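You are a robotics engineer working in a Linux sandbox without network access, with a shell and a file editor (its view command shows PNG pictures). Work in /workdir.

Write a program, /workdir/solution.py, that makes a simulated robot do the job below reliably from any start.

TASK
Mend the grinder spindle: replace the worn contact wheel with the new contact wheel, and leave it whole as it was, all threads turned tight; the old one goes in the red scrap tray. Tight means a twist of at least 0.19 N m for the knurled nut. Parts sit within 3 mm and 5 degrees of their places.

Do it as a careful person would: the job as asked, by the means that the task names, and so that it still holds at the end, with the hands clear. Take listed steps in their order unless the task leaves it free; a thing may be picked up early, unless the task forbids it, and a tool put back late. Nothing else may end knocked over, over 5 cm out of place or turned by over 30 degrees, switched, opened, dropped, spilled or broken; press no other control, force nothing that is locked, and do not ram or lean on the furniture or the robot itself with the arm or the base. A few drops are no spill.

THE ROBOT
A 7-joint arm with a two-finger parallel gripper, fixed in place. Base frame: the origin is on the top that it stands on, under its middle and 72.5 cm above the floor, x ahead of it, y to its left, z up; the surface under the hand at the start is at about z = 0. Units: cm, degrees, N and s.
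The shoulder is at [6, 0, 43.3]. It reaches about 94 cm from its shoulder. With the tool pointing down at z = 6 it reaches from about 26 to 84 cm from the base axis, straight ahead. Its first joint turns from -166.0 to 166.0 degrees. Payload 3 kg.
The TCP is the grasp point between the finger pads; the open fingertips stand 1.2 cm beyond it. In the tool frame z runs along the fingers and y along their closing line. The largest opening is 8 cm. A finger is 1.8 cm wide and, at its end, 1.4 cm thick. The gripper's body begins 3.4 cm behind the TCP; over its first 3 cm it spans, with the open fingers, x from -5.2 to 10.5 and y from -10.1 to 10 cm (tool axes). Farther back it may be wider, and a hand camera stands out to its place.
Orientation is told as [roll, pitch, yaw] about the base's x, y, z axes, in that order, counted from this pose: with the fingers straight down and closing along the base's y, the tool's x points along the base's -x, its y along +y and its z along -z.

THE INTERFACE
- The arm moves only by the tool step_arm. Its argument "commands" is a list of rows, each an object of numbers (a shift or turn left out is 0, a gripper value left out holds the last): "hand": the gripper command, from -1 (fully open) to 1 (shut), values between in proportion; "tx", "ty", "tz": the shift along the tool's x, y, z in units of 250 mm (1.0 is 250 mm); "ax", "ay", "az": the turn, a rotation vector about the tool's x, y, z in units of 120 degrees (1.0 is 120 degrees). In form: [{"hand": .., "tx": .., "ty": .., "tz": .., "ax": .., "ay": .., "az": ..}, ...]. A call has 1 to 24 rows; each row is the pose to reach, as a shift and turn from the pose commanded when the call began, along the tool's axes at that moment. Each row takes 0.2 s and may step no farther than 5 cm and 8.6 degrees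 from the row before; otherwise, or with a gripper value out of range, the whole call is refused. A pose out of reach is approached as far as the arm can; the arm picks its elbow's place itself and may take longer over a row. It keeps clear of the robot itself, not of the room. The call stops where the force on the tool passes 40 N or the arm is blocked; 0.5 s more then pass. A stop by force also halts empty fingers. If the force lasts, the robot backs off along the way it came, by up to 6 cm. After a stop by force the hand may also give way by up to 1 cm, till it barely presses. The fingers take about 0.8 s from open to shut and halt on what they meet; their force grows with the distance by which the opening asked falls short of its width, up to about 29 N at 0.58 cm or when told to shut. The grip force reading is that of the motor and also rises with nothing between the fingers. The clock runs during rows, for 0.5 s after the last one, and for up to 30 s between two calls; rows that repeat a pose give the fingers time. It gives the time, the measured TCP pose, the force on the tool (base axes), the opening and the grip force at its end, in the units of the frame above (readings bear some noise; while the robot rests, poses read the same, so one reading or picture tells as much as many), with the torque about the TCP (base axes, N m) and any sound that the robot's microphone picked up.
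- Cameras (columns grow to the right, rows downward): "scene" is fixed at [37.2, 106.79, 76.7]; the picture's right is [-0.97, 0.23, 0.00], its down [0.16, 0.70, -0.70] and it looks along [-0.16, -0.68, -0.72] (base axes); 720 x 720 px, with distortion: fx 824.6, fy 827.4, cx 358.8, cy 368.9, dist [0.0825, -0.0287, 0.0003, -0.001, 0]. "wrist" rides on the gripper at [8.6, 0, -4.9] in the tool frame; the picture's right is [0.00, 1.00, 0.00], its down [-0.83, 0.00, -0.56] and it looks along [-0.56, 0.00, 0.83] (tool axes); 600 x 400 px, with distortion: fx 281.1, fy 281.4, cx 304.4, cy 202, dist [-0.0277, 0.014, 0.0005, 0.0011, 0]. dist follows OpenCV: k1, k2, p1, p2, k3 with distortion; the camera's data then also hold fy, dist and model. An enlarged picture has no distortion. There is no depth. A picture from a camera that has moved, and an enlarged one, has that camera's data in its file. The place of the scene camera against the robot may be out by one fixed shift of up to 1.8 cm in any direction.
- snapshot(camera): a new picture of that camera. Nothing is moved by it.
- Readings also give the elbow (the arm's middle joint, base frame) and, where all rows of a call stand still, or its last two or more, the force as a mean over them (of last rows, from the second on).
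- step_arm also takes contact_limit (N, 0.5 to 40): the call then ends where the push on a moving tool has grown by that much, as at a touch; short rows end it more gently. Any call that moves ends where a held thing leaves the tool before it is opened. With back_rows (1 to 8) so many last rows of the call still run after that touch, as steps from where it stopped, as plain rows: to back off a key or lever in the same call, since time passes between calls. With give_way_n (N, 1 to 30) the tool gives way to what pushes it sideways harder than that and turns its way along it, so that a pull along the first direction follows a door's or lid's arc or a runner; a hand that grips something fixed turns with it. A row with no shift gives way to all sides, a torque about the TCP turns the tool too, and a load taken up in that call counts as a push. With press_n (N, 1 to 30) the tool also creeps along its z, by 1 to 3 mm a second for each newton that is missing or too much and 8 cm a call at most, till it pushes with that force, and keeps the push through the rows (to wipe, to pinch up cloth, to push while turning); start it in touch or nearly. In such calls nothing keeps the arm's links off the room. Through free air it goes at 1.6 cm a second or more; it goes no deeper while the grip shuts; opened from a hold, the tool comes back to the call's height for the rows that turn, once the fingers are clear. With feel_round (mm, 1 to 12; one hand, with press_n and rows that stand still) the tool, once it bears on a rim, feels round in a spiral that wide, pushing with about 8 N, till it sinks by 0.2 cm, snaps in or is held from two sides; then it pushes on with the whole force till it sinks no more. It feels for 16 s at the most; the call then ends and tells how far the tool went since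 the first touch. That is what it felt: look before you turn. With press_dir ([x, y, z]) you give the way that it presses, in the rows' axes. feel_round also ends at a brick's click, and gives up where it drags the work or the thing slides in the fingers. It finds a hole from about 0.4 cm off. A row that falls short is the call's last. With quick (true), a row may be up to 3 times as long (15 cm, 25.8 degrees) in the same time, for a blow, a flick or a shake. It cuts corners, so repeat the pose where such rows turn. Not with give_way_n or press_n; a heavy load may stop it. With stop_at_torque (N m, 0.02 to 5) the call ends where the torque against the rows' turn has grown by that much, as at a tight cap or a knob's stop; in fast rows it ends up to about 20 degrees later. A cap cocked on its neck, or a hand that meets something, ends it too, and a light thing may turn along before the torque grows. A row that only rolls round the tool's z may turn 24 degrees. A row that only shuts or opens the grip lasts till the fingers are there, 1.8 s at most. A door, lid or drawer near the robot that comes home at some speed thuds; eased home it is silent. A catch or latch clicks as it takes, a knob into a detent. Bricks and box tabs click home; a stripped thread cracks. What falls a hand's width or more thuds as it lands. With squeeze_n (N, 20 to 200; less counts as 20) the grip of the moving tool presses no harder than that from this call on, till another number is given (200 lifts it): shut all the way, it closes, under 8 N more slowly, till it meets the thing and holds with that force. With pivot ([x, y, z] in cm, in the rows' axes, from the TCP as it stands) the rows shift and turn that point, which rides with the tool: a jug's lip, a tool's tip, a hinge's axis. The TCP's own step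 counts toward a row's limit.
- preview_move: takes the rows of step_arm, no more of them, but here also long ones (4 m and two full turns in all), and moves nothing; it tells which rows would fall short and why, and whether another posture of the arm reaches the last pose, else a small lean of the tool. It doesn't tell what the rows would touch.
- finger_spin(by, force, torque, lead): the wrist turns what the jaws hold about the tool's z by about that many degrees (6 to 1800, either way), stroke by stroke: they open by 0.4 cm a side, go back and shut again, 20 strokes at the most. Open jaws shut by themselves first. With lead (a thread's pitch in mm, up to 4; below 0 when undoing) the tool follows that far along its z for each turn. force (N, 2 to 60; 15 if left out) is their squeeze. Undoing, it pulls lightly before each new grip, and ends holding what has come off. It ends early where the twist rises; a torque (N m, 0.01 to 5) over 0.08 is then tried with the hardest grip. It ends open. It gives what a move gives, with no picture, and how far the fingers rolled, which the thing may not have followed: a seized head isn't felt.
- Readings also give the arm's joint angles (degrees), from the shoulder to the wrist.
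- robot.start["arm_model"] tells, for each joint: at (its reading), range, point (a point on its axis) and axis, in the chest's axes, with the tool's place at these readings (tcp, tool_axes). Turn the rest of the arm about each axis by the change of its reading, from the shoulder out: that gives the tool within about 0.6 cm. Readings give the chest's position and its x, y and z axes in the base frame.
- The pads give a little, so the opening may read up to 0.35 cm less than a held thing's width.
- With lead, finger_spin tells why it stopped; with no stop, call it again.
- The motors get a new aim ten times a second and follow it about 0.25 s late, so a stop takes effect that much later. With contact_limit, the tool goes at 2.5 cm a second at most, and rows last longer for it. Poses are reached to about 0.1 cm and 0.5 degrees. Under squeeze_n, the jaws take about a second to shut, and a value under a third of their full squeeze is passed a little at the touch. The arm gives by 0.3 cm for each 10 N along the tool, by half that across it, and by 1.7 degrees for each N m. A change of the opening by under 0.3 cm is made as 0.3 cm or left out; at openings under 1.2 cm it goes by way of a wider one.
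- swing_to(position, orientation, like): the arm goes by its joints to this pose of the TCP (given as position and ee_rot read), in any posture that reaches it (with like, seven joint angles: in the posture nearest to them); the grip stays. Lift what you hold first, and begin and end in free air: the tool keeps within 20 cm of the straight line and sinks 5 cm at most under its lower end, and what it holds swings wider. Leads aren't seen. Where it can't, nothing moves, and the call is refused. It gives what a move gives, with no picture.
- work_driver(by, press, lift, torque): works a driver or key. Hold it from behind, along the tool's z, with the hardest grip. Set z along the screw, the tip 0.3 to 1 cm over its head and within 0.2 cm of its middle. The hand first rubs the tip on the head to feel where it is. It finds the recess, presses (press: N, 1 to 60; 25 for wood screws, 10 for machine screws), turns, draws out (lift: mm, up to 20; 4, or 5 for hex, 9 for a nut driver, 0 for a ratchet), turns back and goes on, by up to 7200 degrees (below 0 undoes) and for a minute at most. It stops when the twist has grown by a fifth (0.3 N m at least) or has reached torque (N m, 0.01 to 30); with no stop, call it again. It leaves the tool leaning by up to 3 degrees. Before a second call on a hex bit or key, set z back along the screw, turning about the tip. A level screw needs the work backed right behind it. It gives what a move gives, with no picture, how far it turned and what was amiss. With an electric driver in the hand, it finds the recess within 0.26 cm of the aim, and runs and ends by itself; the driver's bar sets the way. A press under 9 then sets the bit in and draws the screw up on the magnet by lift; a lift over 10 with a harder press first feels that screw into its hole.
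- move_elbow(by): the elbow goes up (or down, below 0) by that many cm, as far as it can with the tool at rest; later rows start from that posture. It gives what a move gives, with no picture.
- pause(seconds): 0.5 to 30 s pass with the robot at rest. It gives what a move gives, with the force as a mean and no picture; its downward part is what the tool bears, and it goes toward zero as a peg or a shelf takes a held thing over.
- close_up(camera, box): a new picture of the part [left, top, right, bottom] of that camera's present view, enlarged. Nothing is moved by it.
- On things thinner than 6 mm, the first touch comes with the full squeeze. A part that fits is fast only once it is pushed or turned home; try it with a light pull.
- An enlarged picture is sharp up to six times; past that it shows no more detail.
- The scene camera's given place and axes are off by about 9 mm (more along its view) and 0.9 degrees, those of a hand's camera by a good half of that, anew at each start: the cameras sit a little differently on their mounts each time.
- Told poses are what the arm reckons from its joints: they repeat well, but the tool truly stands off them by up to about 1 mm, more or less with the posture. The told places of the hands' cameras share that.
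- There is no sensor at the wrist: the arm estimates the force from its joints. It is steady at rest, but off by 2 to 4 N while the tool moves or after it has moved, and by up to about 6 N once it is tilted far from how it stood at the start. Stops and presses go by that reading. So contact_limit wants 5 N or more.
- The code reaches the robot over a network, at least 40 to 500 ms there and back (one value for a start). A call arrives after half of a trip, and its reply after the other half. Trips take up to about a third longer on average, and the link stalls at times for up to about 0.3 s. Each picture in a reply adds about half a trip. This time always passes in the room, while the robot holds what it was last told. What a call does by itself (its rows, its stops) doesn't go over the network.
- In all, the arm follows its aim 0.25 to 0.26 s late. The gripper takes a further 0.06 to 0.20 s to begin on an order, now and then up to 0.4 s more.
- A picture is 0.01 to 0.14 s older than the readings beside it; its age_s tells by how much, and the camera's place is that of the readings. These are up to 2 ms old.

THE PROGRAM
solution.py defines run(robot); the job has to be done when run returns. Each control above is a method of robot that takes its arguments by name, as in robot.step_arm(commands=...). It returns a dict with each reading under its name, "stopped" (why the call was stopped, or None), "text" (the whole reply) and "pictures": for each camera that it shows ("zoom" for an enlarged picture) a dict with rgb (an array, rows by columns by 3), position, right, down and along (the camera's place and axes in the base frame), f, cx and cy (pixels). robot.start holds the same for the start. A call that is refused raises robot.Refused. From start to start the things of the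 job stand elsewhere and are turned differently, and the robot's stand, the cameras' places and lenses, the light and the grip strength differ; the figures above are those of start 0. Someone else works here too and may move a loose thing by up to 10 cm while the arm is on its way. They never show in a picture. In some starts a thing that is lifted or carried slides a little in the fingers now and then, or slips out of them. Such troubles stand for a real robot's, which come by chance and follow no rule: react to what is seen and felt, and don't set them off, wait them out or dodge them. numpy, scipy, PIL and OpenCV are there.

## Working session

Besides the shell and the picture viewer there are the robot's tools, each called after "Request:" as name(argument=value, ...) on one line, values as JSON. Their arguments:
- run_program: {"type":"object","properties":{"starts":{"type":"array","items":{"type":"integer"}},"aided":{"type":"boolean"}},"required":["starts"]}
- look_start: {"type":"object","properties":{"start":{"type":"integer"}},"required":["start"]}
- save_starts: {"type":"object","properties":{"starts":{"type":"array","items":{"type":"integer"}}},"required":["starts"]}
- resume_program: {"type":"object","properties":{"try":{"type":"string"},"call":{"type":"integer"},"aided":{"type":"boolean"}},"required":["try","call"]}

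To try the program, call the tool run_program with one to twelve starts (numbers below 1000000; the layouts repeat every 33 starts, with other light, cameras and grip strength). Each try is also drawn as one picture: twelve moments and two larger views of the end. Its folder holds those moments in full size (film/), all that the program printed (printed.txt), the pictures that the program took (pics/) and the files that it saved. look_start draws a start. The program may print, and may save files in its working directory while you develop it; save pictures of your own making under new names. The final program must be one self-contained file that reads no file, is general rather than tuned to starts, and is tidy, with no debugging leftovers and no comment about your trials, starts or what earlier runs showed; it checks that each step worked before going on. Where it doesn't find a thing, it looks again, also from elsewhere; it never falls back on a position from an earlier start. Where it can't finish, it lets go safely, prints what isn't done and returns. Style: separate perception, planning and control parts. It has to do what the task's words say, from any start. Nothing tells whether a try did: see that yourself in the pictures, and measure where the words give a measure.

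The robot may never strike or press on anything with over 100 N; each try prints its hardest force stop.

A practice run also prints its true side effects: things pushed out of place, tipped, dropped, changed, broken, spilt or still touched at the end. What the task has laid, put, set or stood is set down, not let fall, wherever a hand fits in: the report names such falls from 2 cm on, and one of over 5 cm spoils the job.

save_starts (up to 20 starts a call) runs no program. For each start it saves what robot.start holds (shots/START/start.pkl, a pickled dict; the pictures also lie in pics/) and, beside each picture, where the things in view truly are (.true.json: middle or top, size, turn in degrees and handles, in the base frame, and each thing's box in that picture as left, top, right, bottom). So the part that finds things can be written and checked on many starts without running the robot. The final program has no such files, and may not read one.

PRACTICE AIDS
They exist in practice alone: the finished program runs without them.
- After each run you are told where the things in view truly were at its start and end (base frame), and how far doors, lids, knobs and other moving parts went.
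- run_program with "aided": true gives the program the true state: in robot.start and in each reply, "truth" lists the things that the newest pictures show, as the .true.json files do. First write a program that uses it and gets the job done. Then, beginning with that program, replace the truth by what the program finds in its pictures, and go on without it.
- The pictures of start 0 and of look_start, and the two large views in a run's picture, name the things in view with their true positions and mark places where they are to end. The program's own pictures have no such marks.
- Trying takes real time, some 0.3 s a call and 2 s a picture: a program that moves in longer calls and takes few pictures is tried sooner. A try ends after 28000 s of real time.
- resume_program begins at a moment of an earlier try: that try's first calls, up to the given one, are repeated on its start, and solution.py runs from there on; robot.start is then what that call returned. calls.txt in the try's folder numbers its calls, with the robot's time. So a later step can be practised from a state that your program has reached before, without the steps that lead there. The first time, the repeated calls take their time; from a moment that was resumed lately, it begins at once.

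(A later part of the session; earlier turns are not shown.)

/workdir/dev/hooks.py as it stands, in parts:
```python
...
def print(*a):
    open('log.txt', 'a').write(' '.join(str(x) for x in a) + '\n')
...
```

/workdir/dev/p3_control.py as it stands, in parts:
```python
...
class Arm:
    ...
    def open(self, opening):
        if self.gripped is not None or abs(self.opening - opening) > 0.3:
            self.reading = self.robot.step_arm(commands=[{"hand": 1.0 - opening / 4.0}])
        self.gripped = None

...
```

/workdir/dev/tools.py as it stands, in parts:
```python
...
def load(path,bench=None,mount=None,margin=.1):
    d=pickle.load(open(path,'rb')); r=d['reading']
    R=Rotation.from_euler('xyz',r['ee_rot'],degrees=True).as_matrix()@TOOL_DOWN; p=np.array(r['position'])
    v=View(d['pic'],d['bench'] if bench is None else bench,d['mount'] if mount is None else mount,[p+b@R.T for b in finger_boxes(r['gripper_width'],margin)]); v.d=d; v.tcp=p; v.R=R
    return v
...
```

View /workdir/runs/048_start34/film.png

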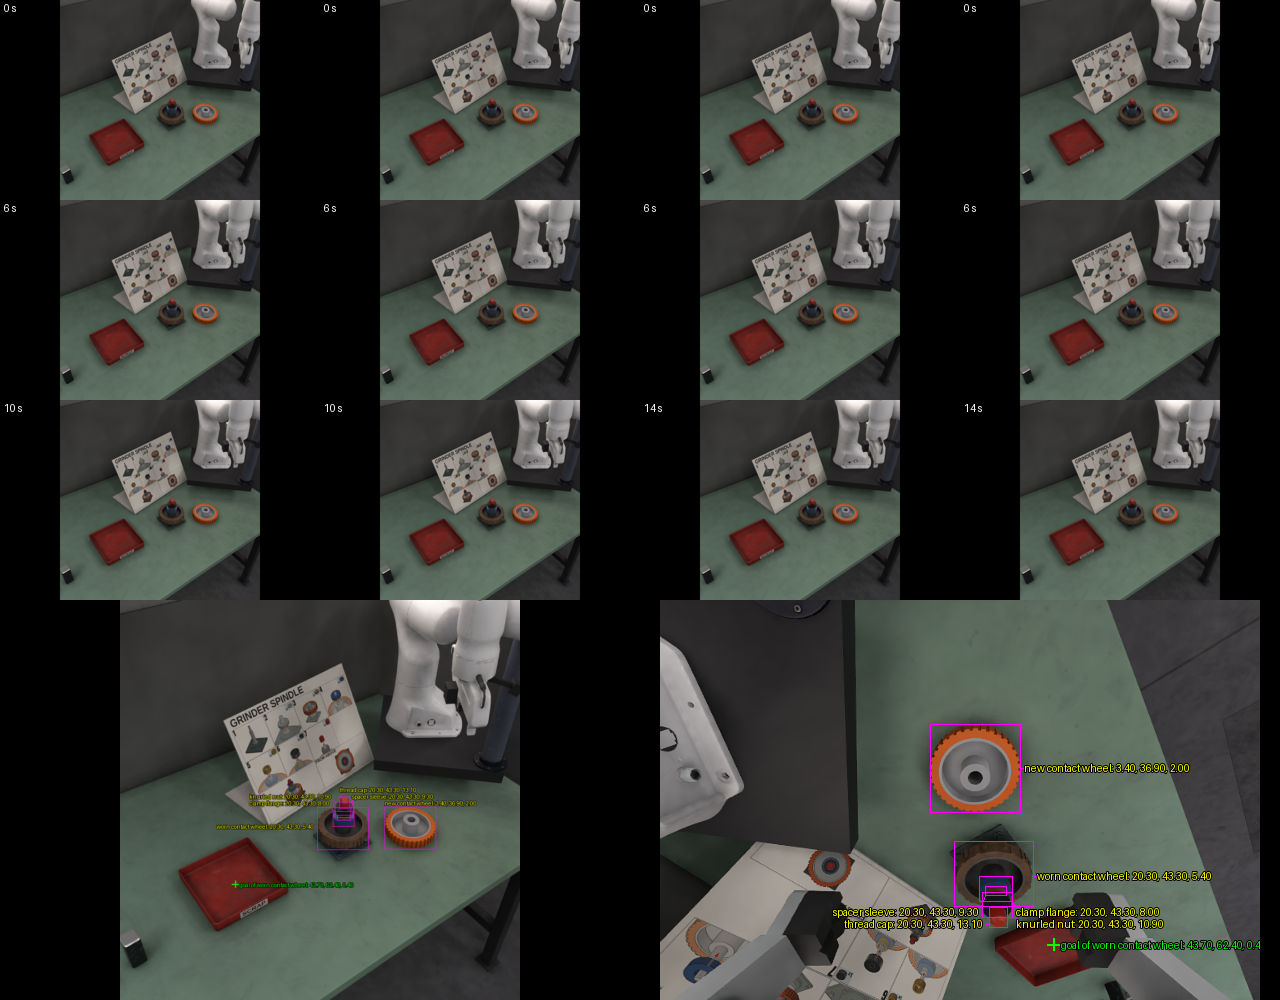

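```bash
cd /workdir; cat runs/048_start34/pics/000_wrist.json | head -c 1500; echo; cat dev/hooks.py; python3 - <<'E'
import pickle
for s in range(33):
    d=pickle.load(open(f'shots/{s}/start.pkl','rb'))
    print(s,d['position'],d['ee_rot'],d['joint angles'])
E
```

```text
{"position": [-17.47, 32.35, 37.98], "right": [-0.0019, 1.0, 0.0008], "down": [0.8275, 0.0011, 0.5616], "along": [0.5616, 0.0017, -0.8275], "f": 281.1, "cx": 304.4, "cy": 202.0, "fy": 281.4, "dist": [-0.0277, 0.014, 0.0005, 0.0011, 0], "model": "radial", "age_s": 0.039}


# ---------------- practice-only logging ----------------
import pickle as _pk, functools as _ft, time as _time
np.set_printoptions(precision=2, suppress=True, linewidth=200)
_S = {'n': 0, 'truth': None, 'job': None}
def print(*a):
    open('log.txt', 'a').write(' '.join(str(x) for x in a) + '\n')
def say(*a):
    import builtins; builtins.print(*a)
def _fmt(v):
    if isinstance(v, (Part,)): return v.name
    if isinstance(v, (Shape, View, Job, Arm, Eyes)) or callable(v): return '.'
    if isinstance(v, (tuple, list)): return '(' + ','.join(_fmt(x) for x in v) + ')'
    if isinstance(v, (float, np.floating)): return f'{v:.2f}'
    return str(v)
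def _trace(cls, name, truth=False):
    f = getattr(cls, name)
    @_ft.wraps(f)
    def g(self, *a, **k):
        arm = _S['job'].arm
        try:
            r = f(self, *a, **k)
        except Exception as e:
            print(f"{arm.reading['clock']:6.1f} {name}{_fmt(a)} !! {e}"); raise
        t = ''
        if truth and _S['truth'] and a and isinstance(a[0], Part):
            x = [x for x in _S['truth'] if x['name'] == a[0].name]
            if x: t = f" TRUE {x[0]['centre'][:2]} z{x[0]['foot_top_z'][0]} tilt {x[0]['tilt']}"
        print(f"{arm.reading['clock']:6.1f} {name}{_fmt(a)} -> {_fmt(r)} @{arm.position} w{arm.opening} q{_S.get('q', 0):.2f} v{_S['n']}{t}")
        return r
    setattr(cls, name, g)
_init = Job.__init__
def _new_init(self, robot):
    class R:
        def __getattr__(s, k):
            v = getattr(robot, k)
            if k in ('start', 'Refused'): return v
            def call(**kw):
                r = v(**kw); _S['calls'] = _S.get('calls', 0) + 1
                if r.get('truth'): _S['truth'] = r['truth']
                extra = [l for l in r['text'].split('\n') if l.startswith('heard')]
                if k == 'step_arm': extra += [l[:150] for l in r['text'].split('\n') if l.startswith('out of reach')]
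                if r.get('stopped') and 'as much as was ask' in r['stopped']: print(f"   [touch {r['position']} F{r['contact_force']} {extra or ''}]")
                elif 'left the tool' in (r.get('stopped') or ''): print(f"   [SLIP {r['clock']} {r['position']} r={np.linalg.norm(r['position'][:2] - self.spindle):.1f} {extra or ''}]")
                elif r.get('stopped') or extra or k == 'finger_spin' and r.get('stopped'):
                    print(f"   [{k} {r.get('clock')} {r.get('position')} F{r.get('contact_force')} w{r.get('gripper_width')} roll {r.get('fingers rolled')} {(r.get('stopped') or '')[:70]} {extra or ''}]")
                return r
            return call
    _S['job'] = self; _S['robot'] = robot
    _init(self, R())
Job.__init__ = _new_init
_hv = Eyes.hand_view
def _new_hv(self, picture, *a):
    _S['n'] += 1
    _pk.dump(dict(pic=picture, reading={k: v for k, v in self.arm.reading.items() if k != 'pictures'}, truth=_S['truth'], mount=self.mount, bench=self.bench,
                  yaw=self.arm.yaw), open(f"v{_S['n']:03d}.pkl", 'wb'))
    return _hv(self, picture, *a)
Eyes.hand_view = _new_hv
_fs = fit_shape
def fit_shape(*a, **k):
    r = _fs(*a, **k)
    if _S.get('qn') != _S['n']: _S['q'] = 0; _S['qn'] = _S['n']
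    _S['q'] = max(_S['q'], r[1]); return r
_cal = calibrate
def calibrate(views, shape, poses):
    r = _cal(views, shape, poses); print('calib rot', np.degrees(r[0][:3]), 'shift', r[0][3:], 'foot', r[1], 'agree', round(r[2], 2), 'n', len(views)); return r
for _n in ('measure', 'height_on_spindle', 'held_pose'): _trace(Job, _n, True)
_trace(Job, 'locate', True); _trace(Job, 'grasp_loose'); _trace(Job, 'park'); _trace(Job, 'look_round')
_fl = fit_loose
def fit_loose(views, shape, middle):
    r = _fl(views, shape, middle); print('   loose', middle, len(views), r[0], f'q {r[1]:.2f}', '' if r[0] is None else f'tilt {np.degrees(np.hypot(*r[0][3:])):.0f}'); return r
_og = Bench.odd_grasps
def _new_og(self, part, pose, sides):
    for k, (h, l) in enumerate(_og(self, part, pose, sides)):
        print('   odd', k, h, f'turn {h[3] - bearing(h):.0f} width {l.width} reach {l.grip:.1f} lean {l.lean}'); yield h, l
Bench.odd_grasps = _new_og
for _n in ('seek_tray', 'set_down', 'put_on', 'find_spindle', 'is_bare', 'recover'): _trace(Job, _n)
_unt = Arm.untwist
def _new_unt(self):
    j = self.reading['joint angles']; _unt(self); print('untwist', j, '->', self.reading['joint angles'])
Arm.untwist = _new_unt
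_ftray = find_tray
def find_tray(*a, **k):
    r = _ftray(*a, **k); print('   tray', r, 'v', _S['n'], [x['top'] for x in _S['truth'] or [] if 'top' in x]); return r
_att = Job.attempt
def _new_att(self, step, part):
    b = self.bench; tag = f"{step.__name__}_{part.name.split()[-1] if 'wheel' not in part.name else part.name.split()[0]}"
    _pk.dump(dict(spindle=self.spindle, places=self.places, fitted=[p.name for p in self.fitted], mount=self.eyes.mount, tint=self.eyes.bench, bare=b.bare, low=b.low, pale=b.pale,
                  things={n: v[0] for n, v in b.things.items()}), open(f'state_{tag}.st', 'wb'))
    print(f"--- {tag} at call {_S.get('calls', 0)}")
    return _att(self, step, part)
Job.attempt = _new_att
def restore(robot, path):
    d = _pk.load(open(path, 'rb')); parts = {p.name: p for p in (*STACK, NEW_WHEEL)}
    robot.start['pictures'] = robot.snapshot(camera='wrist')['pictures']
    r = robot.pause(seconds=0.5); robot.start.update({k: v for k, v in r.items() if k != 'pictures'})
    job = Job(robot); job.spindle, job.places, job.fitted = d['spindle'], d['places'], [parts[n] for n in d['fitted']]
    job.eyes.mount, job.eyes.bench, job.eyes.margin = d['mount'], d['tint'], 0.1
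    job.bench = Bench(job.spindle); job.bench.bare, job.bench.low, job.bench.pale = d['bare'], d['low'], d['pale']
    for n, xy in d['things'].items():
        if n not in ('spindle', 'base'): job.bench.note(n, xy, TRAY if n == 'tray' else parts[n].shape)
    job.bench.note_stack(job.fitted)
    return job
def truth_of(robot, part):
    t = [x for x in robot.snapshot(camera='scene')['truth'] if x['name'] == part.name] or [x for x in robot.snapshot(camera='wrist')['truth'] if x['name'] == part.name]
    return t[0] if t else None
def drop_at(job, part, r, stack=None):
    """carry the held part toward the spindle along its way, and open the fingers r cm from the axis"""
    arm = job.arm; job.bench.note_stack(stack if stack is not None else job.fitted)
    way = job.bench.low_way(arm.pose, [*job.spindle, 0.0, job.spindle_yaw(part), part.lean], part)
    k = np.abs(np.linalg.norm(way[:, :2] - job.spindle, axis=1) - r).argmin()
    arm.rise(way[0, 2], step=1.0); arm.complete(way[:k + 1], step=1.2, turn=5.0)
    _S['robot'].step_arm(commands=[{'hand': 1.0 - (part.width + 0.45) / 4.0}] * 3); arm.gripped = 0.0
    arm.reading = _S['robot'].pause(seconds=2.0)
    return way[k]
def next_count():
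    import os
    n = int(open('/workdir/dev/count').read()); open('/workdir/dev/count', 'w').write(str(n + 1)); return n
0 [46.1, 15.1, 42.35] [0.0, 0.0, 0.1] [19.1, -20.1, 1.5, 141.1, 0.6, 58.9, 20.2]
1 [10.04, 41.17, 33.5] [0.0, 0.0, 0.0] [74.2, -15.1, 10.4, 150.6, 3.9, 44.3, 81.5]
2 [36.41, -39.46, 40.72] [0.0, 0.1, 0.1] [-51.6, -6.8, -0.8, 130.2, -0.2, 56.7, -52.4]
3 [47.11, 11.58, 34.97] [0.1, 0.0, -0.2] [13.9, -14.2, 1.8, 147.4, 0.7, 46.7, 15.4]
4 [10.71, 50.23, 32.28] [0.0, 0.0, 0.0] [84.5, 1.2, 0.1, 134.5, 0.0, 44.2, 84.6]
5 [18.13, 38.54, 38.55] [0.0, 0.0, 0.0] [71.2, -21.8, 1.3, 148.6, 0.6, 53.2, 72.0]
6 [24.23, -34.56, 42.37] [0.0, 0.0, 0.0] [-61.7, -27.2, -0.5, 147.3, -0.2, 59.9, -62.0]
7 [7.5, -49.26, 31.59] [0.0, 0.0, -0.1] [-88.0, 0.2, -0.3, 137.1, 0.0, 42.8, -88.2]
8 [31.74, -44.92, 42.34] [0.0, 0.0, 0.0] [-59.9, -4.5, -0.3, 125.0, 0.0, 59.5, -60.1]
9 [29.63, 40.52, 34.56] [0.0, 0.0, 0.0] [56.0, -6.7, 3.7, 140.0, 0.6, 46.6, 59.3]
10 [47.11, 11.49, 36.71] [0.0, 0.0, 0.1] [13.5, -15.9, 2.1, 146.2, 0.7, 49.7, 14.9]
11 [50.44, 12.94, 32.36] [0.0, -0.1, 0.0] [18.4, -5.4, -2.1, 142.4, -0.3, 42.8, 16.5]
12 [47.6, 29.43, 33.69] [0.0, 0.0, 0.0] [35.0, 0.7, 0.3, 132.8, 0.0, 46.5, 35.3]
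13 [-1.0, 45.79, 38.54] [0.1, 0.1, 0.1] [44.1, -18.7, 52.8, 137.9, 18.4, 55.0, 84.6]
14 [31.98, 38.31, 40.34] [-0.2, 0.1, 0.1] [54.3, -12.5, 1.5, 136.9, 0.3, 55.8, 55.5]
15 [47.27, -10.94, 37.1] [0.0, -0.1, -0.1] [-2.7, -16.7, -12.1, 146.0, -4.4, 50.3, -11.4]
16 [48.21, 9.07, 37.76] [0.0, 0.0, 0.1] [9.7, -16.0, 2.4, 144.6, 0.8, 51.5, 11.4]
17 [48.02, 7.0, 33.94] [0.0, 0.0, 0.0] [7.3, -13.3, 2.2, 148.2, 0.7, 45.0, 8.9]
18 [30.49, -41.02, 42.3] [0.0, 0.0, 0.1] [-58.8, -11.3, -0.3, 132.6, -0.1, 58.7, -59.2]
19 [36.92, -32.96, 38.6] [0.0, 0.1, 0.1] [-46.6, -13.1, -0.2, 140.3, -0.2, 52.8, -46.8]
20 [46.85, 8.79, 35.14] [0.0, 0.0, 0.0] [9.5, -16.0, 2.7, 148.9, 1.0, 47.0, 11.4]
21 [39.76, -13.06, 38.97] [0.1, 0.1, 0.0] [-21.0, -30.3, -0.2, 155.0, -0.1, 55.4, -21.1]
22 [48.51, 27.97, 31.84] [0.0, 0.0, 0.0] [33.1, 2.3, 0.2, 133.8, 0.0, 43.8, 33.3]
23 [47.51, 9.88, 42.62] [0.0, -0.1, 0.0] [11.0, -20.6, 2.3, 141.2, 0.9, 59.3, 12.7]
24 [27.53, 43.09, 37.78] [0.0, 0.0, -0.1] [60.2, -7.5, 3.2, 135.6, 0.5, 51.9, 63.1]
25 [6.54, 47.38, 33.45] [0.1, -0.1, 0.1] [73.5, -5.0, 15.9, 139.8, 1.8, 44.9, 87.9]
26 [44.93, 5.17, 34.81] [0.0, 0.0, 0.0] [5.8, -20.1, 1.8, 153.4, 0.9, 46.8, 6.9]
27 [28.41, -29.36, 40.09] [0.0, 0.0, -0.1] [-51.9, -29.8, -0.7, 152.9, -0.4, 57.0, -52.2]
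28 [37.14, -27.7, 35.23] [0.0, 0.0, 0.1] [-41.3, -16.2, -0.4, 149.0, -0.1, 47.3, -41.6]
29 [40.32, -27.02, 38.49] [0.0, 0.0, 0.1] [14.9, -25.1, -51.3, 142.2, -23.4, 56.4, -20.3]
30 [48.18, 5.5, 35.55] [0.0, 0.0, 0.0] [5.5, -15.0, 2.0, 147.2, 0.7, 47.8, 6.9]
31 [25.9, 40.29, 41.95] [0.0, 0.0, 0.0] [61.2, -16.1, 2.3, 138.0, 0.8, 58.1, 63.1]
32 [51.81, -1.98, 38.65] [0.0, 0.1, 0.0] [0.3, -12.1, -2.7, 139.1, -0.7, 53.0, -2.0]
```

Request:
save_starts(starts=[33,34,35,36,37,38,39,40,41,42,43,44])

```text
shots/33: start.pkl, pics/000_scene.true.json, pics/000_wrist.true.json
shots/34: start.pkl, pics/000_scene.true.json, pics/000_wrist.true.json
shots/35: start.pkl, pics/000_scene.true.json, pics/000_wrist.true.json
shots/36: start.pkl, pics/000_scene.true.json, pics/000_wrist.true.json
shots/37: start.pkl, pics/000_scene.true.json, pics/000_wrist.true.json
shots/38: start.pkl, pics/000_scene.true.json, pics/000_wrist.true.json
shots/39: start.pkl, pics/000_scene.true.json, pics/000_wrist.true.json
shots/40: start.pkl, pics/000_scene.true.json, pics/000_wrist.true.json
shots/41: start.pkl, pics/000_scene.true.json, pics/000_wrist.true.json
shots/42: start.pkl, pics/000_scene.true.json, pics/000_wrist.true.json
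shots/43: start.pkl, pics/000_scene.true.json, pics/000_wrist.true.json
shots/44: start.pkl, pics/000_scene.true.json, pics/000_wrist.true.json
```

View /workdir/runs/048_start34/pics/011_scene.png

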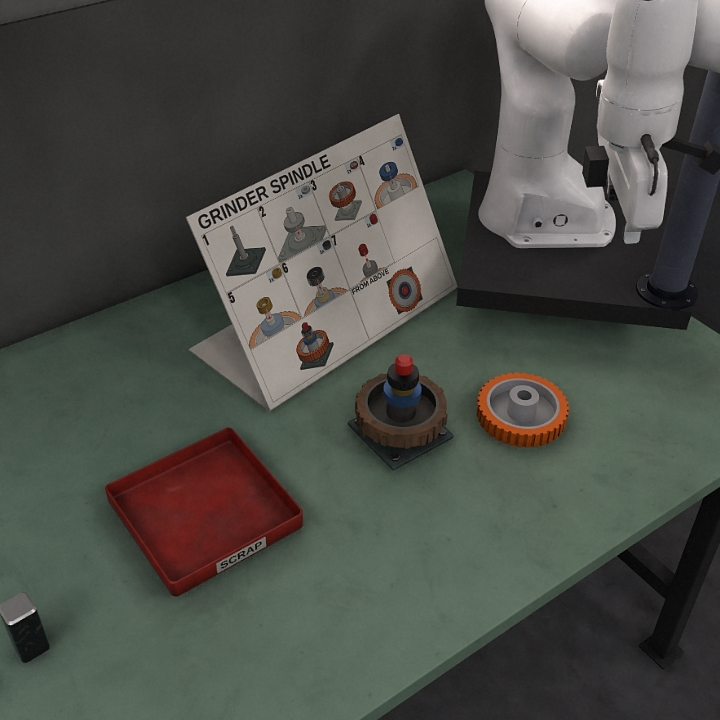

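```bash
cd /workdir; python3 - <<'E'
import pickle, json, numpy as np
for s in range(45):
    d=pickle.load(open(f'shots/{s}/start.pkl','rb'))
    t=json.load(open(f'shots/{s}/pics/000_scene.true.json'))
    t=t if isinstance(t,list) else t.get('things',t)
    sp=[x for x in t if x['name']=='thread cap']
    nw=[x for x in t if x['name']=='new contact wheel']
    p=np.array(d['position'])
    b=np.degrees(np.arctan2(p[1],p[0]-6))
    print(s,d['position'],f"r{np.hypot(p[0]-6,p[1]):.0f} b{b:.0f}",d['joint angles'], sp[0]['centre'][:2] if sp else None, nw[0]['centre'][:2] if nw else None, d['pictures']['scene']['position'])
print(d['text'])
print(d['arm_model'])
E
```

```text
0 [46.1, 15.1, 42.35] r43 b21 [19.1, -20.1, 1.5, 141.1, 0.6, 58.9, 20.2] [20.3, 43.3] [2.1, 33.2] [ 37.2  106.79  76.7 ]
1 [10.04, 41.17, 33.5] r41 b84 [74.2, -15.1, 10.4, 150.6, 3.9, 44.3, 81.5] [20.4, 43.3] [3.4, 36.9] [ 23.13 118.46  70.04]
2 [36.41, -39.46, 40.72] r50 b-52 [-51.6, -6.8, -0.8, 130.2, -0.2, 56.7, -52.4] [39.7, -23.9] [31.1, -6.3] [ 92.5  -56.87  83.01]
3 [47.11, 11.58, 34.97] r43 b16 [13.9, -14.2, 1.8, 147.4, 0.7, 46.7, 15.4] [34.5, 29.1] [22.4, 11.5] [ 52.84 104.5   65.57]
4 [10.71, 50.23, 32.28] r50 b85 [84.5, 1.2, 0.1, 134.5, 0.0, 44.2, 84.6] [27.4, 36.2] [16.3, 22.4] [ 54.32 110.19 116.11]
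5 [18.13, 38.54, 38.55] r40 b73 [71.2, -21.8, 1.3, 148.6, 0.6, 53.2, 72.0] [41.6, 22.1] [29.0, 8.0] [52.97 75.26 90.09]
6 [24.23, -34.56, 42.37] r39 b-62 [-61.7, -27.2, -0.5, 147.3, -0.2, 59.9, -62.0] [46.8, -9.8] [44.2, 8.6] [31.89 33.18 84.42]
7 [7.5, -49.26, 31.59] r49 b-88 [-88.0, 0.2, -0.3, 137.1, 0.0, 42.8, -88.2] [11.2, -35.0] [19.1, -18.5] [33.9  10.82 82.09]
8 [31.74, -44.92, 42.34] r52 b-60 [-59.9, -4.5, -0.3, 125.0, 0.0, 59.5, -60.1] [43.3, -13.3] [23.0, -6.5] [118.08 -19.16  61.09]
9 [29.63, 40.52, 34.56] r47 b60 [56.0, -6.7, 3.7, 140.0, 0.6, 46.6, 59.3] [45.0, 16.2] [27.6, 7.6] [120.95  70.87  99.57]
10 [47.11, 11.49, 36.71] r43 b16 [13.5, -15.9, 2.1, 146.2, 0.7, 49.7, 14.9] [45.0, 6.2] [25.3, 5.9] [106.53  36.99  79.49]
11 [50.44, 12.94, 32.36] r46 b16 [18.4, -5.4, -2.1, 142.4, -0.3, 42.8, 16.5] [46.8, -16.8] [37.9, 2.9] [116.79 -41.    71.27]
12 [47.6, 29.43, 33.69] r51 b35 [35.0, 0.7, 0.3, 132.8, 0.0, 46.5, 35.3] [45.0, 11.2] [25.5, 12.3] [106.85  35.45  82.27]
13 [-1.0, 45.79, 38.54] r46 b99 [44.1, -18.7, 52.8, 137.9, 18.4, 55.0, 84.6] [20.3, 43.3] [5.5, 33.5] [ 37.78 119.29  65.01]
14 [31.98, 38.31, 40.34] r46 b56 [54.3, -12.5, 1.5, 136.9, 0.3, 55.8, 55.5] [41.6, 22.1] [22.0, 13.3] [52.79 87.5  83.17]
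15 [47.27, -10.94, 37.1] r43 b-15 [-2.7, -16.7, -12.1, 146.0, -4.4, 50.3, -11.4] [41.6, 22.1] [33.9, 1.3] [55.87 82.49 81.3 ]
16 [48.21, 9.07, 37.76] r43 b12 [9.7, -16.0, 2.4, 144.6, 0.8, 51.5, 11.4] [34.5, 29.1] [26.9, 7.7] [ 56.28 103.83  62.19]
17 [48.02, 7.0, 33.94] r43 b9 [7.3, -13.3, 2.2, 148.2, 0.7, 45.0, 8.9] [36.2, -13.3] [28.0, 6.1] [134.24 -42.12  89.62]
18 [30.49, -41.02, 42.3] r48 b-59 [-58.8, -11.3, -0.3, 132.6, -0.1, 58.7, -59.2] [21.2, -25.0] [28.2, -8.6] [47.61 16.09 84.95]
19 [36.92, -32.96, 38.6] r45 b-47 [-46.6, -13.1, -0.2, 140.3, -0.2, 52.8, -46.8] [43.3, -13.3] [24.7, -5.5] [138.54 -38.02  96.15]
20 [46.85, 8.79, 35.14] r42 b12 [9.5, -16.0, 2.7, 148.9, 1.0, 47.0, 11.4] [45.0, 16.2] [28.2, 11.4] [84.68 57.31 87.73]
21 [39.76, -13.06, 38.97] r36 b-21 [-21.0, -30.3, -0.2, 155.0, -0.1, 55.4, -21.1] [43.3, -13.3] [30.0, 2.9] [113.87 -22.72  75.77]
22 [48.51, 27.97, 31.84] r51 b33 [33.1, 2.3, 0.2, 133.8, 0.0, 43.8, 33.3] [34.5, 29.1] [26.4, 8.0] [-33.18  36.74 115.49]
23 [47.51, 9.88, 42.62] r43 b13 [11.0, -20.6, 2.3, 141.2, 0.9, 59.3, 12.7] [39.7, -23.9] [34.4, -3.9] [110.14 -33.01  76.73]
24 [27.53, 43.09, 37.78] r48 b63 [60.2, -7.5, 3.2, 135.6, 0.5, 51.9, 63.1] [20.4, 43.3] [6.0, 33.9] [ 46.94 138.03  97.78]
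25 [6.54, 47.38, 33.45] r47 b89 [73.5, -5.0, 15.9, 139.8, 1.8, 44.9, 87.9] [34.5, 29.1] [27.1, 10.1] [62.23 94.61 79.59]
26 [44.93, 5.17, 34.81] r39 b8 [5.8, -20.1, 1.8, 153.4, 0.9, 46.8, 6.9] [41.6, 22.1] [28.9, 4.1] [ 39.33 122.46  93.68]
27 [28.41, -29.36, 40.09] r37 b-53 [-51.9, -29.8, -0.7, 152.9, -0.4, 57.0, -52.2] [11.2, -45.0] [11.1, -28.0] [  77.43 -117.33   95.17]
28 [37.14, -27.7, 35.23] r42 b-42 [-41.3, -16.2, -0.4, 149.0, -0.1, 47.3, -41.6] [36.2, -27.4] [18.6, -20.8] [104.92 -37.64  73.38]
29 [40.32, -27.02, 38.49] r44 b-38 [14.9, -25.1, -51.3, 142.2, -23.4, 56.4, -20.3] [39.7, -16.8] [32.8, 1.2] [47.54 50.33 61.61]
30 [48.18, 5.5, 35.55] r43 b7 [5.5, -15.0, 2.0, 147.2, 0.7, 47.8, 6.9] [45.0, 16.2] [26.2, 12.7] [104.61  21.48  85.01]
31 [25.9, 40.29, 41.95] r45 b64 [61.2, -16.1, 2.3, 138.0, 0.8, 58.1, 63.1] [41.6, 22.1] [24.8, 9.6] [ 49.13 103.58  61.92]
32 [51.81, -1.98, 38.65] r46 b-2 [0.3, -12.1, -2.7, 139.1, -0.7, 53.0, -2.0] [36.2, -20.4] [15.1, -15.6] [104.63 -51.69  65.72]
33 [27.29, 40.79, 37.77] r46 b62 [60.9, -11.1, 1.5, 139.5, 0.3, 51.6, 62.1] [20.3, 43.3] [2.1, 33.2] [ 58.37 115.4   62.58]
34 [-8.91, 32.38, 33.09] r36 b115 [53.2, -51.1, 63.6, 156.6, 51.0, 63.9, 76.5] [20.3, 43.3] [3.4, 36.9] [ 11.65 138.02 100.89]
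35 [38.95, -16.48, 40.34] r37 b-27 [-26.2, -30.2, -0.4, 152.7, -0.2, 57.4, -26.4] [39.7, -23.9] [31.1, -6.3] [104.7  -53.64  72.59]
36 [44.38, 12.41, 39.8] r40 b18 [16.4, -22.9, 1.4, 147.7, 0.8, 55.3, 17.3] [34.5, 29.1] [22.4, 11.5] [52.31 92.43 82.15]
37 [1.42, 44.55, 36.22] r45 b96 [50.4, -16.6, 45.0, 142.5, 15.2, 50.4, 84.4] [27.4, 36.2] [16.3, 22.4] [ 40.65 109.39  70.56]
38 [23.72, 35.58, 34.13] r40 b64 [61.8, -18.5, 1.7, 153.0, 0.8, 45.6, 62.8] [41.6, 22.1] [29.0, 8.0] [61.85 84.02 79.56]
39 [43.97, -20.51, 35.15] r43 b-28 [15.5, -18.5, -43.9, 145.9, -17.0, 49.0, -15.5] [46.8, -9.8] [44.2, 8.6] [121.78 -23.55  64.69]
40 [-16.35, -47.95, 31.66] r53 b-115 [-114.0, 5.6, -0.9, 129.9, 0.2, 44.5, -115.0] [11.2, -35.0] [19.1, -18.5] [50.45 16.83 62.33]
41 [37.96, -34.1, 40.77] r47 b-47 [-46.8, -12.1, -0.1, 135.8, 0.0, 56.4, -46.9] [43.3, -13.3] [23.0, -6.5] [115.77  -7.68  72.64]
42 [31.35, 29.58, 33.03] r39 b49 [47.9, -18.7, 1.6, 155.1, 0.8, 43.5, 48.9] [45.0, 16.2] [27.6, 7.6] [94.11 74.99 61.26]
43 [46.73, 12.98, 32.34] r43 b18 [17.4, -11.1, 0.3, 148.8, 0.1, 42.3, 17.6] [45.0, 6.2] [25.3, 5.9] [119.74  32.92  65.25]
44 [48.43, 2.92, 33.9] r43 b4 [1.8, -13.3, 2.2, 148.3, 0.7, 44.9, 3.3] [46.8, -16.8] [37.9, 2.9] [126.56 -29.49 114.63]
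clock: 0.0
position: [48.43, 2.92, 33.9]
ee_rot: [0.0, 0.0, 0.1]
contact_force: [0.0, 0.0, 0.0]
wrist_torque: [0.0, 0.0, 0.0]
gripper_width: 8.0
grip_force: 0.0
joint angles: [1.8, -13.3, 2.2, 148.3, 0.7, 44.9, 3.3]
elbow: [6.71, 0.28, 75.98]
chest position: [-0.01, 0.0, 43.31]
chest axes: [[1.0, 0.0002, 0.0], [-0.0002, 1.0, 0.0], [0.0, 0.0, 1.0]]
{'at': [1.77, -13.3, 2.18, 148.35, 0.72, 44.92, 3.34], 'range': [[-164.0, 164.0], [-99.0, 99.0], [-164.0, 164.0], [6.0, 174.0], [-164.0, 164.0], [-33.0, 179.0], [-209.0, 119.0]], 'point': [[6.0, 0.0, 0.0], [6.0, 0.0, 0.0], [-1.27, -0.22, 30.76], [6.74, 0.34, 32.65], [39.65, 2.39, 11.3], [39.65, 2.39, 11.3], [48.43, 2.91, 0.6]], 'axis': [[0.0, 0.0, 1.0], [-0.0308, 0.9995, 0.0], [-0.2299, -0.0071, 0.9732], [-0.0679, 0.9977, -0.0088], [0.7052, 0.0418, -0.7078], [-0.059, 0.9983, 0.0001], [0.0004, 0.0001, -1.0]], 'slides': [False, False, False, False, False, False, False], 'tcp': [48.44, 2.91, -9.4], 'tool_axes': [[-1.0, -0.0007, -0.0004], [-0.0007, 1.0, 0.0001], [0.0004, 0.0001, -1.0]]}
```

```bash
cd /workdir; cat dev/digest.sh; dev/digest.sh 048
```

```text
#!/bin/bash
# digest.sh RUN : the notable lines of each try
cd /workdir; for d in runs/$1_start*; do echo "=== $d"; grep -E "SLIP|^[a-zA-Z]|step_arm|False|None @.*(measure|height_on)|(measure|height_on)[^>]*> None|seek\(" $d/log.txt | grep -v -E "heard: pop|^calib|seek\(new contact wheel,\(\.,\.,\.,\.,\.\)" | cut -c1-${2:-170} | head -${3:-14}; done
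=== runs/048_start33
   [step_arm 447.8 [20.32, 43.13, 6.64] F[2.2, 2.9, -4.8] w4.09 roll None stopped in row 2: it sank and bears again, or is held from two sides;  ]
   [step_arm 784.8 [20.3, 43.2, 13.43] F[0.3, -0.6, 11.9] w2.33 roll None  ['heard: snap']]
=== runs/048_start34
   [step_arm 3.9 [-4.81, 33.78, 33.95] F[-1.6, 0.0, -0.7] w8.0 roll None  ["out of reach, approached as far as the arm can: row 3 (row 3: the arm would meet the robot's b
   [step_arm 5.7 [-4.84, 33.77, 33.95] F[-1.5, 0.3, -0.4] w8.0 roll None  ["out of reach, approached as far as the arm can: row 1 (row 1: the arm would meet the robot's b
survey: the arm did not get there (out of reach)
   [step_arm 7.6 [-4.84, 33.77, 33.95] F[-1.4, 0.2, -0.8] w8.0 roll None  ["out of reach, approached as far as the arm can: row 1 (row 1: the arm would meet the robot's b
   [step_arm 9.5 [-4.84, 33.77, 33.95] F[-1.4, 0.2, -0.6] w8.0 roll None  ["out of reach, approached as far as the arm can: row 1 (row 1: the arm would meet the robot's b
survey: the arm did not get there (out of reach)
   [step_arm 11.3 [-4.84, 33.77, 33.95] F[-1.5, 0.1, -0.7] w8.0 roll None  ["out of reach, approached as far as the arm can: row 1 (row 1: the arm would meet the robot's 
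   [step_arm 13.2 [-4.84, 33.77, 33.95] F[-1.6, 0.3, -0.9] w8.0 roll None  ["out of reach, approached as far as the arm can: row 1 (row 1: the arm would meet the robot's 
survey: the arm did not get there (out of reach)
Stopped: the bench could not be surveyed. Not done: remove the thread cap, remove the knurled nut, remove the spacer sleeve, remove the clamp flange, scrap the worn conta
=== runs/048_start35
   [step_arm 852.0 [39.74, -23.88, 13.39] F[-1.6, 4.9, 14.5] w2.29 roll None  ['heard: snap']]
=== runs/048_start36
=== runs/048_start37
   [step_arm 450.7 [27.35, 36.27, 6.66] F[-0.5, -2.0, -4.0] w4.14 roll None stopped in row 2: it sank and bears again, or is held from two sides;  ]
   [step_arm 532.1 [27.42, 36.23, 10.04] F[-0.1, -0.1, 0.6] w3.06 roll None stopped in row 2: it sank and bears again, or is held from two sides;  ]
   [step_arm 788.3 [27.41, 36.32, 13.47] F[-1.6, -2.0, 12.9] w2.3 roll None  ['heard: snap']]
=== runs/048_start38
   [step_arm 575.9 [41.46, 22.03, 9.98] F[1.7, -0.7, 0.2] w3.06 roll None stopped in row 2: it sank and bears again, or is held from two sides;  ]
   [step_arm 840.0 [41.51, 22.04, 13.45] F[-5.1, -3.5, 16.9] w2.31 roll None  ['heard: snap']]
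=== runs/048_start39
   [SLIP 329.4 [46.87, -9.77, 15.45] r=0.1 ]
spacer sleeve: it slipped out of the fingers
clamp flange: the fingers missed it
   [step_arm 892.5 [46.89, -9.83, 13.47] F[-4.1, 2.7, 13.5] w2.31 roll None  ['heard: snap']]
=== runs/048_start40
   [SLIP 311.7 [21.77, -47.29, 4.17] r=16.3 ]
spacer sleeve: it slipped out of the fingers
untwist [-41.3, 36.5, -50.5, 92.8, 21.5, 94.2, -16.3] -> [-79.9, 23.1, -2.0, 89.0, 0.6, 97.9, -0.4]
   [step_arm 793.7 [11.17, -34.99, 13.45] F[-3.4, 0.5, 6.7] w2.3 roll None  ['heard: snap']]
=== runs/048_start41
   [step_arm 426.0 [43.2, -13.34, 6.7] F[0.2, 1.7, -2.5] w4.08 roll None stopped in row 2: it sank and bears again, or is held from two sides;  ]
=== runs/048_start42
   [SLIP 286.2 [45.05, 16.16, 11.95] r=0.0 ]
spacer sleeve: it slipped out of the fingers
spacer sleeve: it does not stand where it was
   [step_arm 779.1 [45.13, 16.17, 13.43] F[-5.8, -2.9, 13.7] w2.33 roll None  ['heard: snap']]
=== runs/048_start43
=== runs/048_start44
   [SLIP 514.5 [53.56, -5.79, 5.43] r=12.9 ]
knurled nut: it slipped out of the fingers
   [step_arm 785.1 [46.83, -16.79, 13.57] F[-2.1, 1.0, 5.7] w2.32 roll None  ['heard: snap']]
```

Request:
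save_starts(starts=[66,67,79,90,99,100,112,123,132,133,145,156,165,166,178,189,198,199,211,222])

```text
shots/66: start.pkl, pics/000_scene.true.json, pics/000_wrist.true.json
shots/67: start.pkl, pics/000_scene.true.json, pics/000_wrist.true.json
shots/79: start.pkl, pics/000_scene.true.json, pics/000_wrist.true.json
shots/90: start.pkl, pics/000_scene.true.json, pics/000_wrist.true.json
shots/99: start.pkl, pics/000_scene.true.json, pics/000_wrist.true.json
shots/100: start.pkl, pics/000_scene.true.json, pics/000_wrist.true.json
shots/112: start.pkl, pics/000_scene.true.json, pics/000_wrist.true.json
shots/123: start.pkl, pics/000_scene.true.json, pics/000_wrist.true.json
shots/132: start.pkl, pics/000_scene.true.json, pics/000_wrist.true.json
shots/133: start.pkl, pics/000_scene.true.json, pics/000_wrist.true.json
shots/145: start.pkl, pics/000_scene.true.json, pics/000_wrist.true.json
shots/156: start.pkl, pics/000_scene.true.json, pics/000_wrist.true.json
shots/165: start.pkl, pics/000_scene.true.json, pics/000_wrist.true.json
shots/166: start.pkl, pics/000_scene.true.json, pics/000_wrist.true.json
shots/178: start.pkl, pics/000_scene.true.json, pics/000_wrist.true.json
shots/189: start.pkl, pics/000_scene.true.json, pics/000_wrist.true.json
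shots/198: start.pkl, pics/000_scene.true.json, pics/000_wrist.true.json
shots/199: start.pkl, pics/000_scene.true.json, pics/000_wrist.true.json
shots/211: start.pkl, pics/000_scene.true.json, pics/000_wrist.true.json
shots/222: start.pkl, pics/000_scene.true.json, pics/000_wrist.true.json
```

Request:
save_starts(starts=[73,93,70,84,106,126,103,117,139,159,136,150,172,192,169,183,205,225,202,216])

```text
shots/73: start.pkl, pics/000_scene.true.json, pics/000_wrist.true.json
shots/93: start.pkl, pics/000_scene.true.json, pics/000_wrist.true.json
shots/70: start.pkl, pics/000_scene.true.json, pics/000_wrist.true.json
shots/84: start.pkl, pics/000_scene.true.json, pics/000_wrist.true.json
shots/106: start.pkl, pics/000_scene.true.json, pics/000_wrist.true.json
shots/126: start.pkl, pics/000_scene.true.json, pics/000_wrist.true.json
shots/103: start.pkl, pics/000_scene.true.json, pics/000_wrist.true.json
shots/117: start.pkl, pics/000_scene.true.json, pics/000_wrist.true.json
shots/139: start.pkl, pics/000_scene.true.json, pics/000_wrist.true.json
shots/159: start.pkl, pics/000_scene.true.json, pics/000_wrist.true.json
shots/136: start.pkl, pics/000_scene.true.json, pics/000_wrist.true.json
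shots/150: start.pkl, pics/000_scene.true.json, pics/000_wrist.true.json
shots/172: start.pkl, pics/000_scene.true.json, pics/000_wrist.true.json
shots/192: start.pkl, pics/000_scene.true.json, pics/000_wrist.true.json
shots/169: start.pkl, pics/000_scene.true.json, pics/000_wrist.true.json
shots/183: start.pkl, pics/000_scene.true.json, pics/000_wrist.true.json
shots/205: start.pkl, pics/000_scene.true.json, pics/000_wrist.true.json
shots/225: start.pkl, pics/000_scene.true.json, pics/000_wrist.true.json
shots/202: start.pkl, pics/000_scene.true.json, pics/000_wrist.true.json
shots/216: start.pkl, pics/000_scene.true.json, pics/000_wrist.true.json
```

Request:
save_starts(starts=[45,46,47,48,49,50,51,52,53,54,55,56,57,58,59,60,61,62,63,64])

```text
shots/45: start.pkl, pics/000_scene.true.json, pics/000_wrist.true.json
shots/46: start.pkl, pics/000_scene.true.json, pics/000_wrist.true.json
shots/47: start.pkl, pics/000_scene.true.json, pics/000_wrist.true.json
shots/48: start.pkl, pics/000_scene.true.json, pics/000_wrist.true.json
shots/49: start.pkl, pics/000_scene.true.json, pics/000_wrist.true.json
shots/50: start.pkl, pics/000_scene.true.json, pics/000_wrist.true.json
shots/51: start.pkl, pics/000_scene.true.json, pics/000_wrist.true.json
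shots/52: start.pkl, pics/000_scene.true.json, pics/000_wrist.true.json
shots/53: start.pkl, pics/000_scene.true.json, pics/000_wrist.true.json
shots/54: start.pkl, pics/000_scene.true.json, pics/000_wrist.true.json
shots/55: start.pkl, pics/000_scene.true.json, pics/000_wrist.true.json
shots/56: start.pkl, pics/000_scene.true.json, pics/000_wrist.true.json
shots/57: start.pkl, pics/000_scene.true.json, pics/000_wrist.true.json
shots/58: start.pkl, pics/000_scene.true.json, pics/000_wrist.true.json
shots/59: start.pkl, pics/000_scene.true.json, pics/000_wrist.true.json
shots/60: start.pkl, pics/000_scene.true.json, pics/000_wrist.true.json
shots/61: start.pkl, pics/000_scene.true.json, pics/000_wrist.true.json
shots/62: start.pkl, pics/000_scene.true.json, pics/000_wrist.true.json
shots/63: start.pkl, pics/000_scene.true.json, pics/000_wrist.true.json
shots/64: start.pkl, pics/000_scene.true.json, pics/000_wrist.true.json
```

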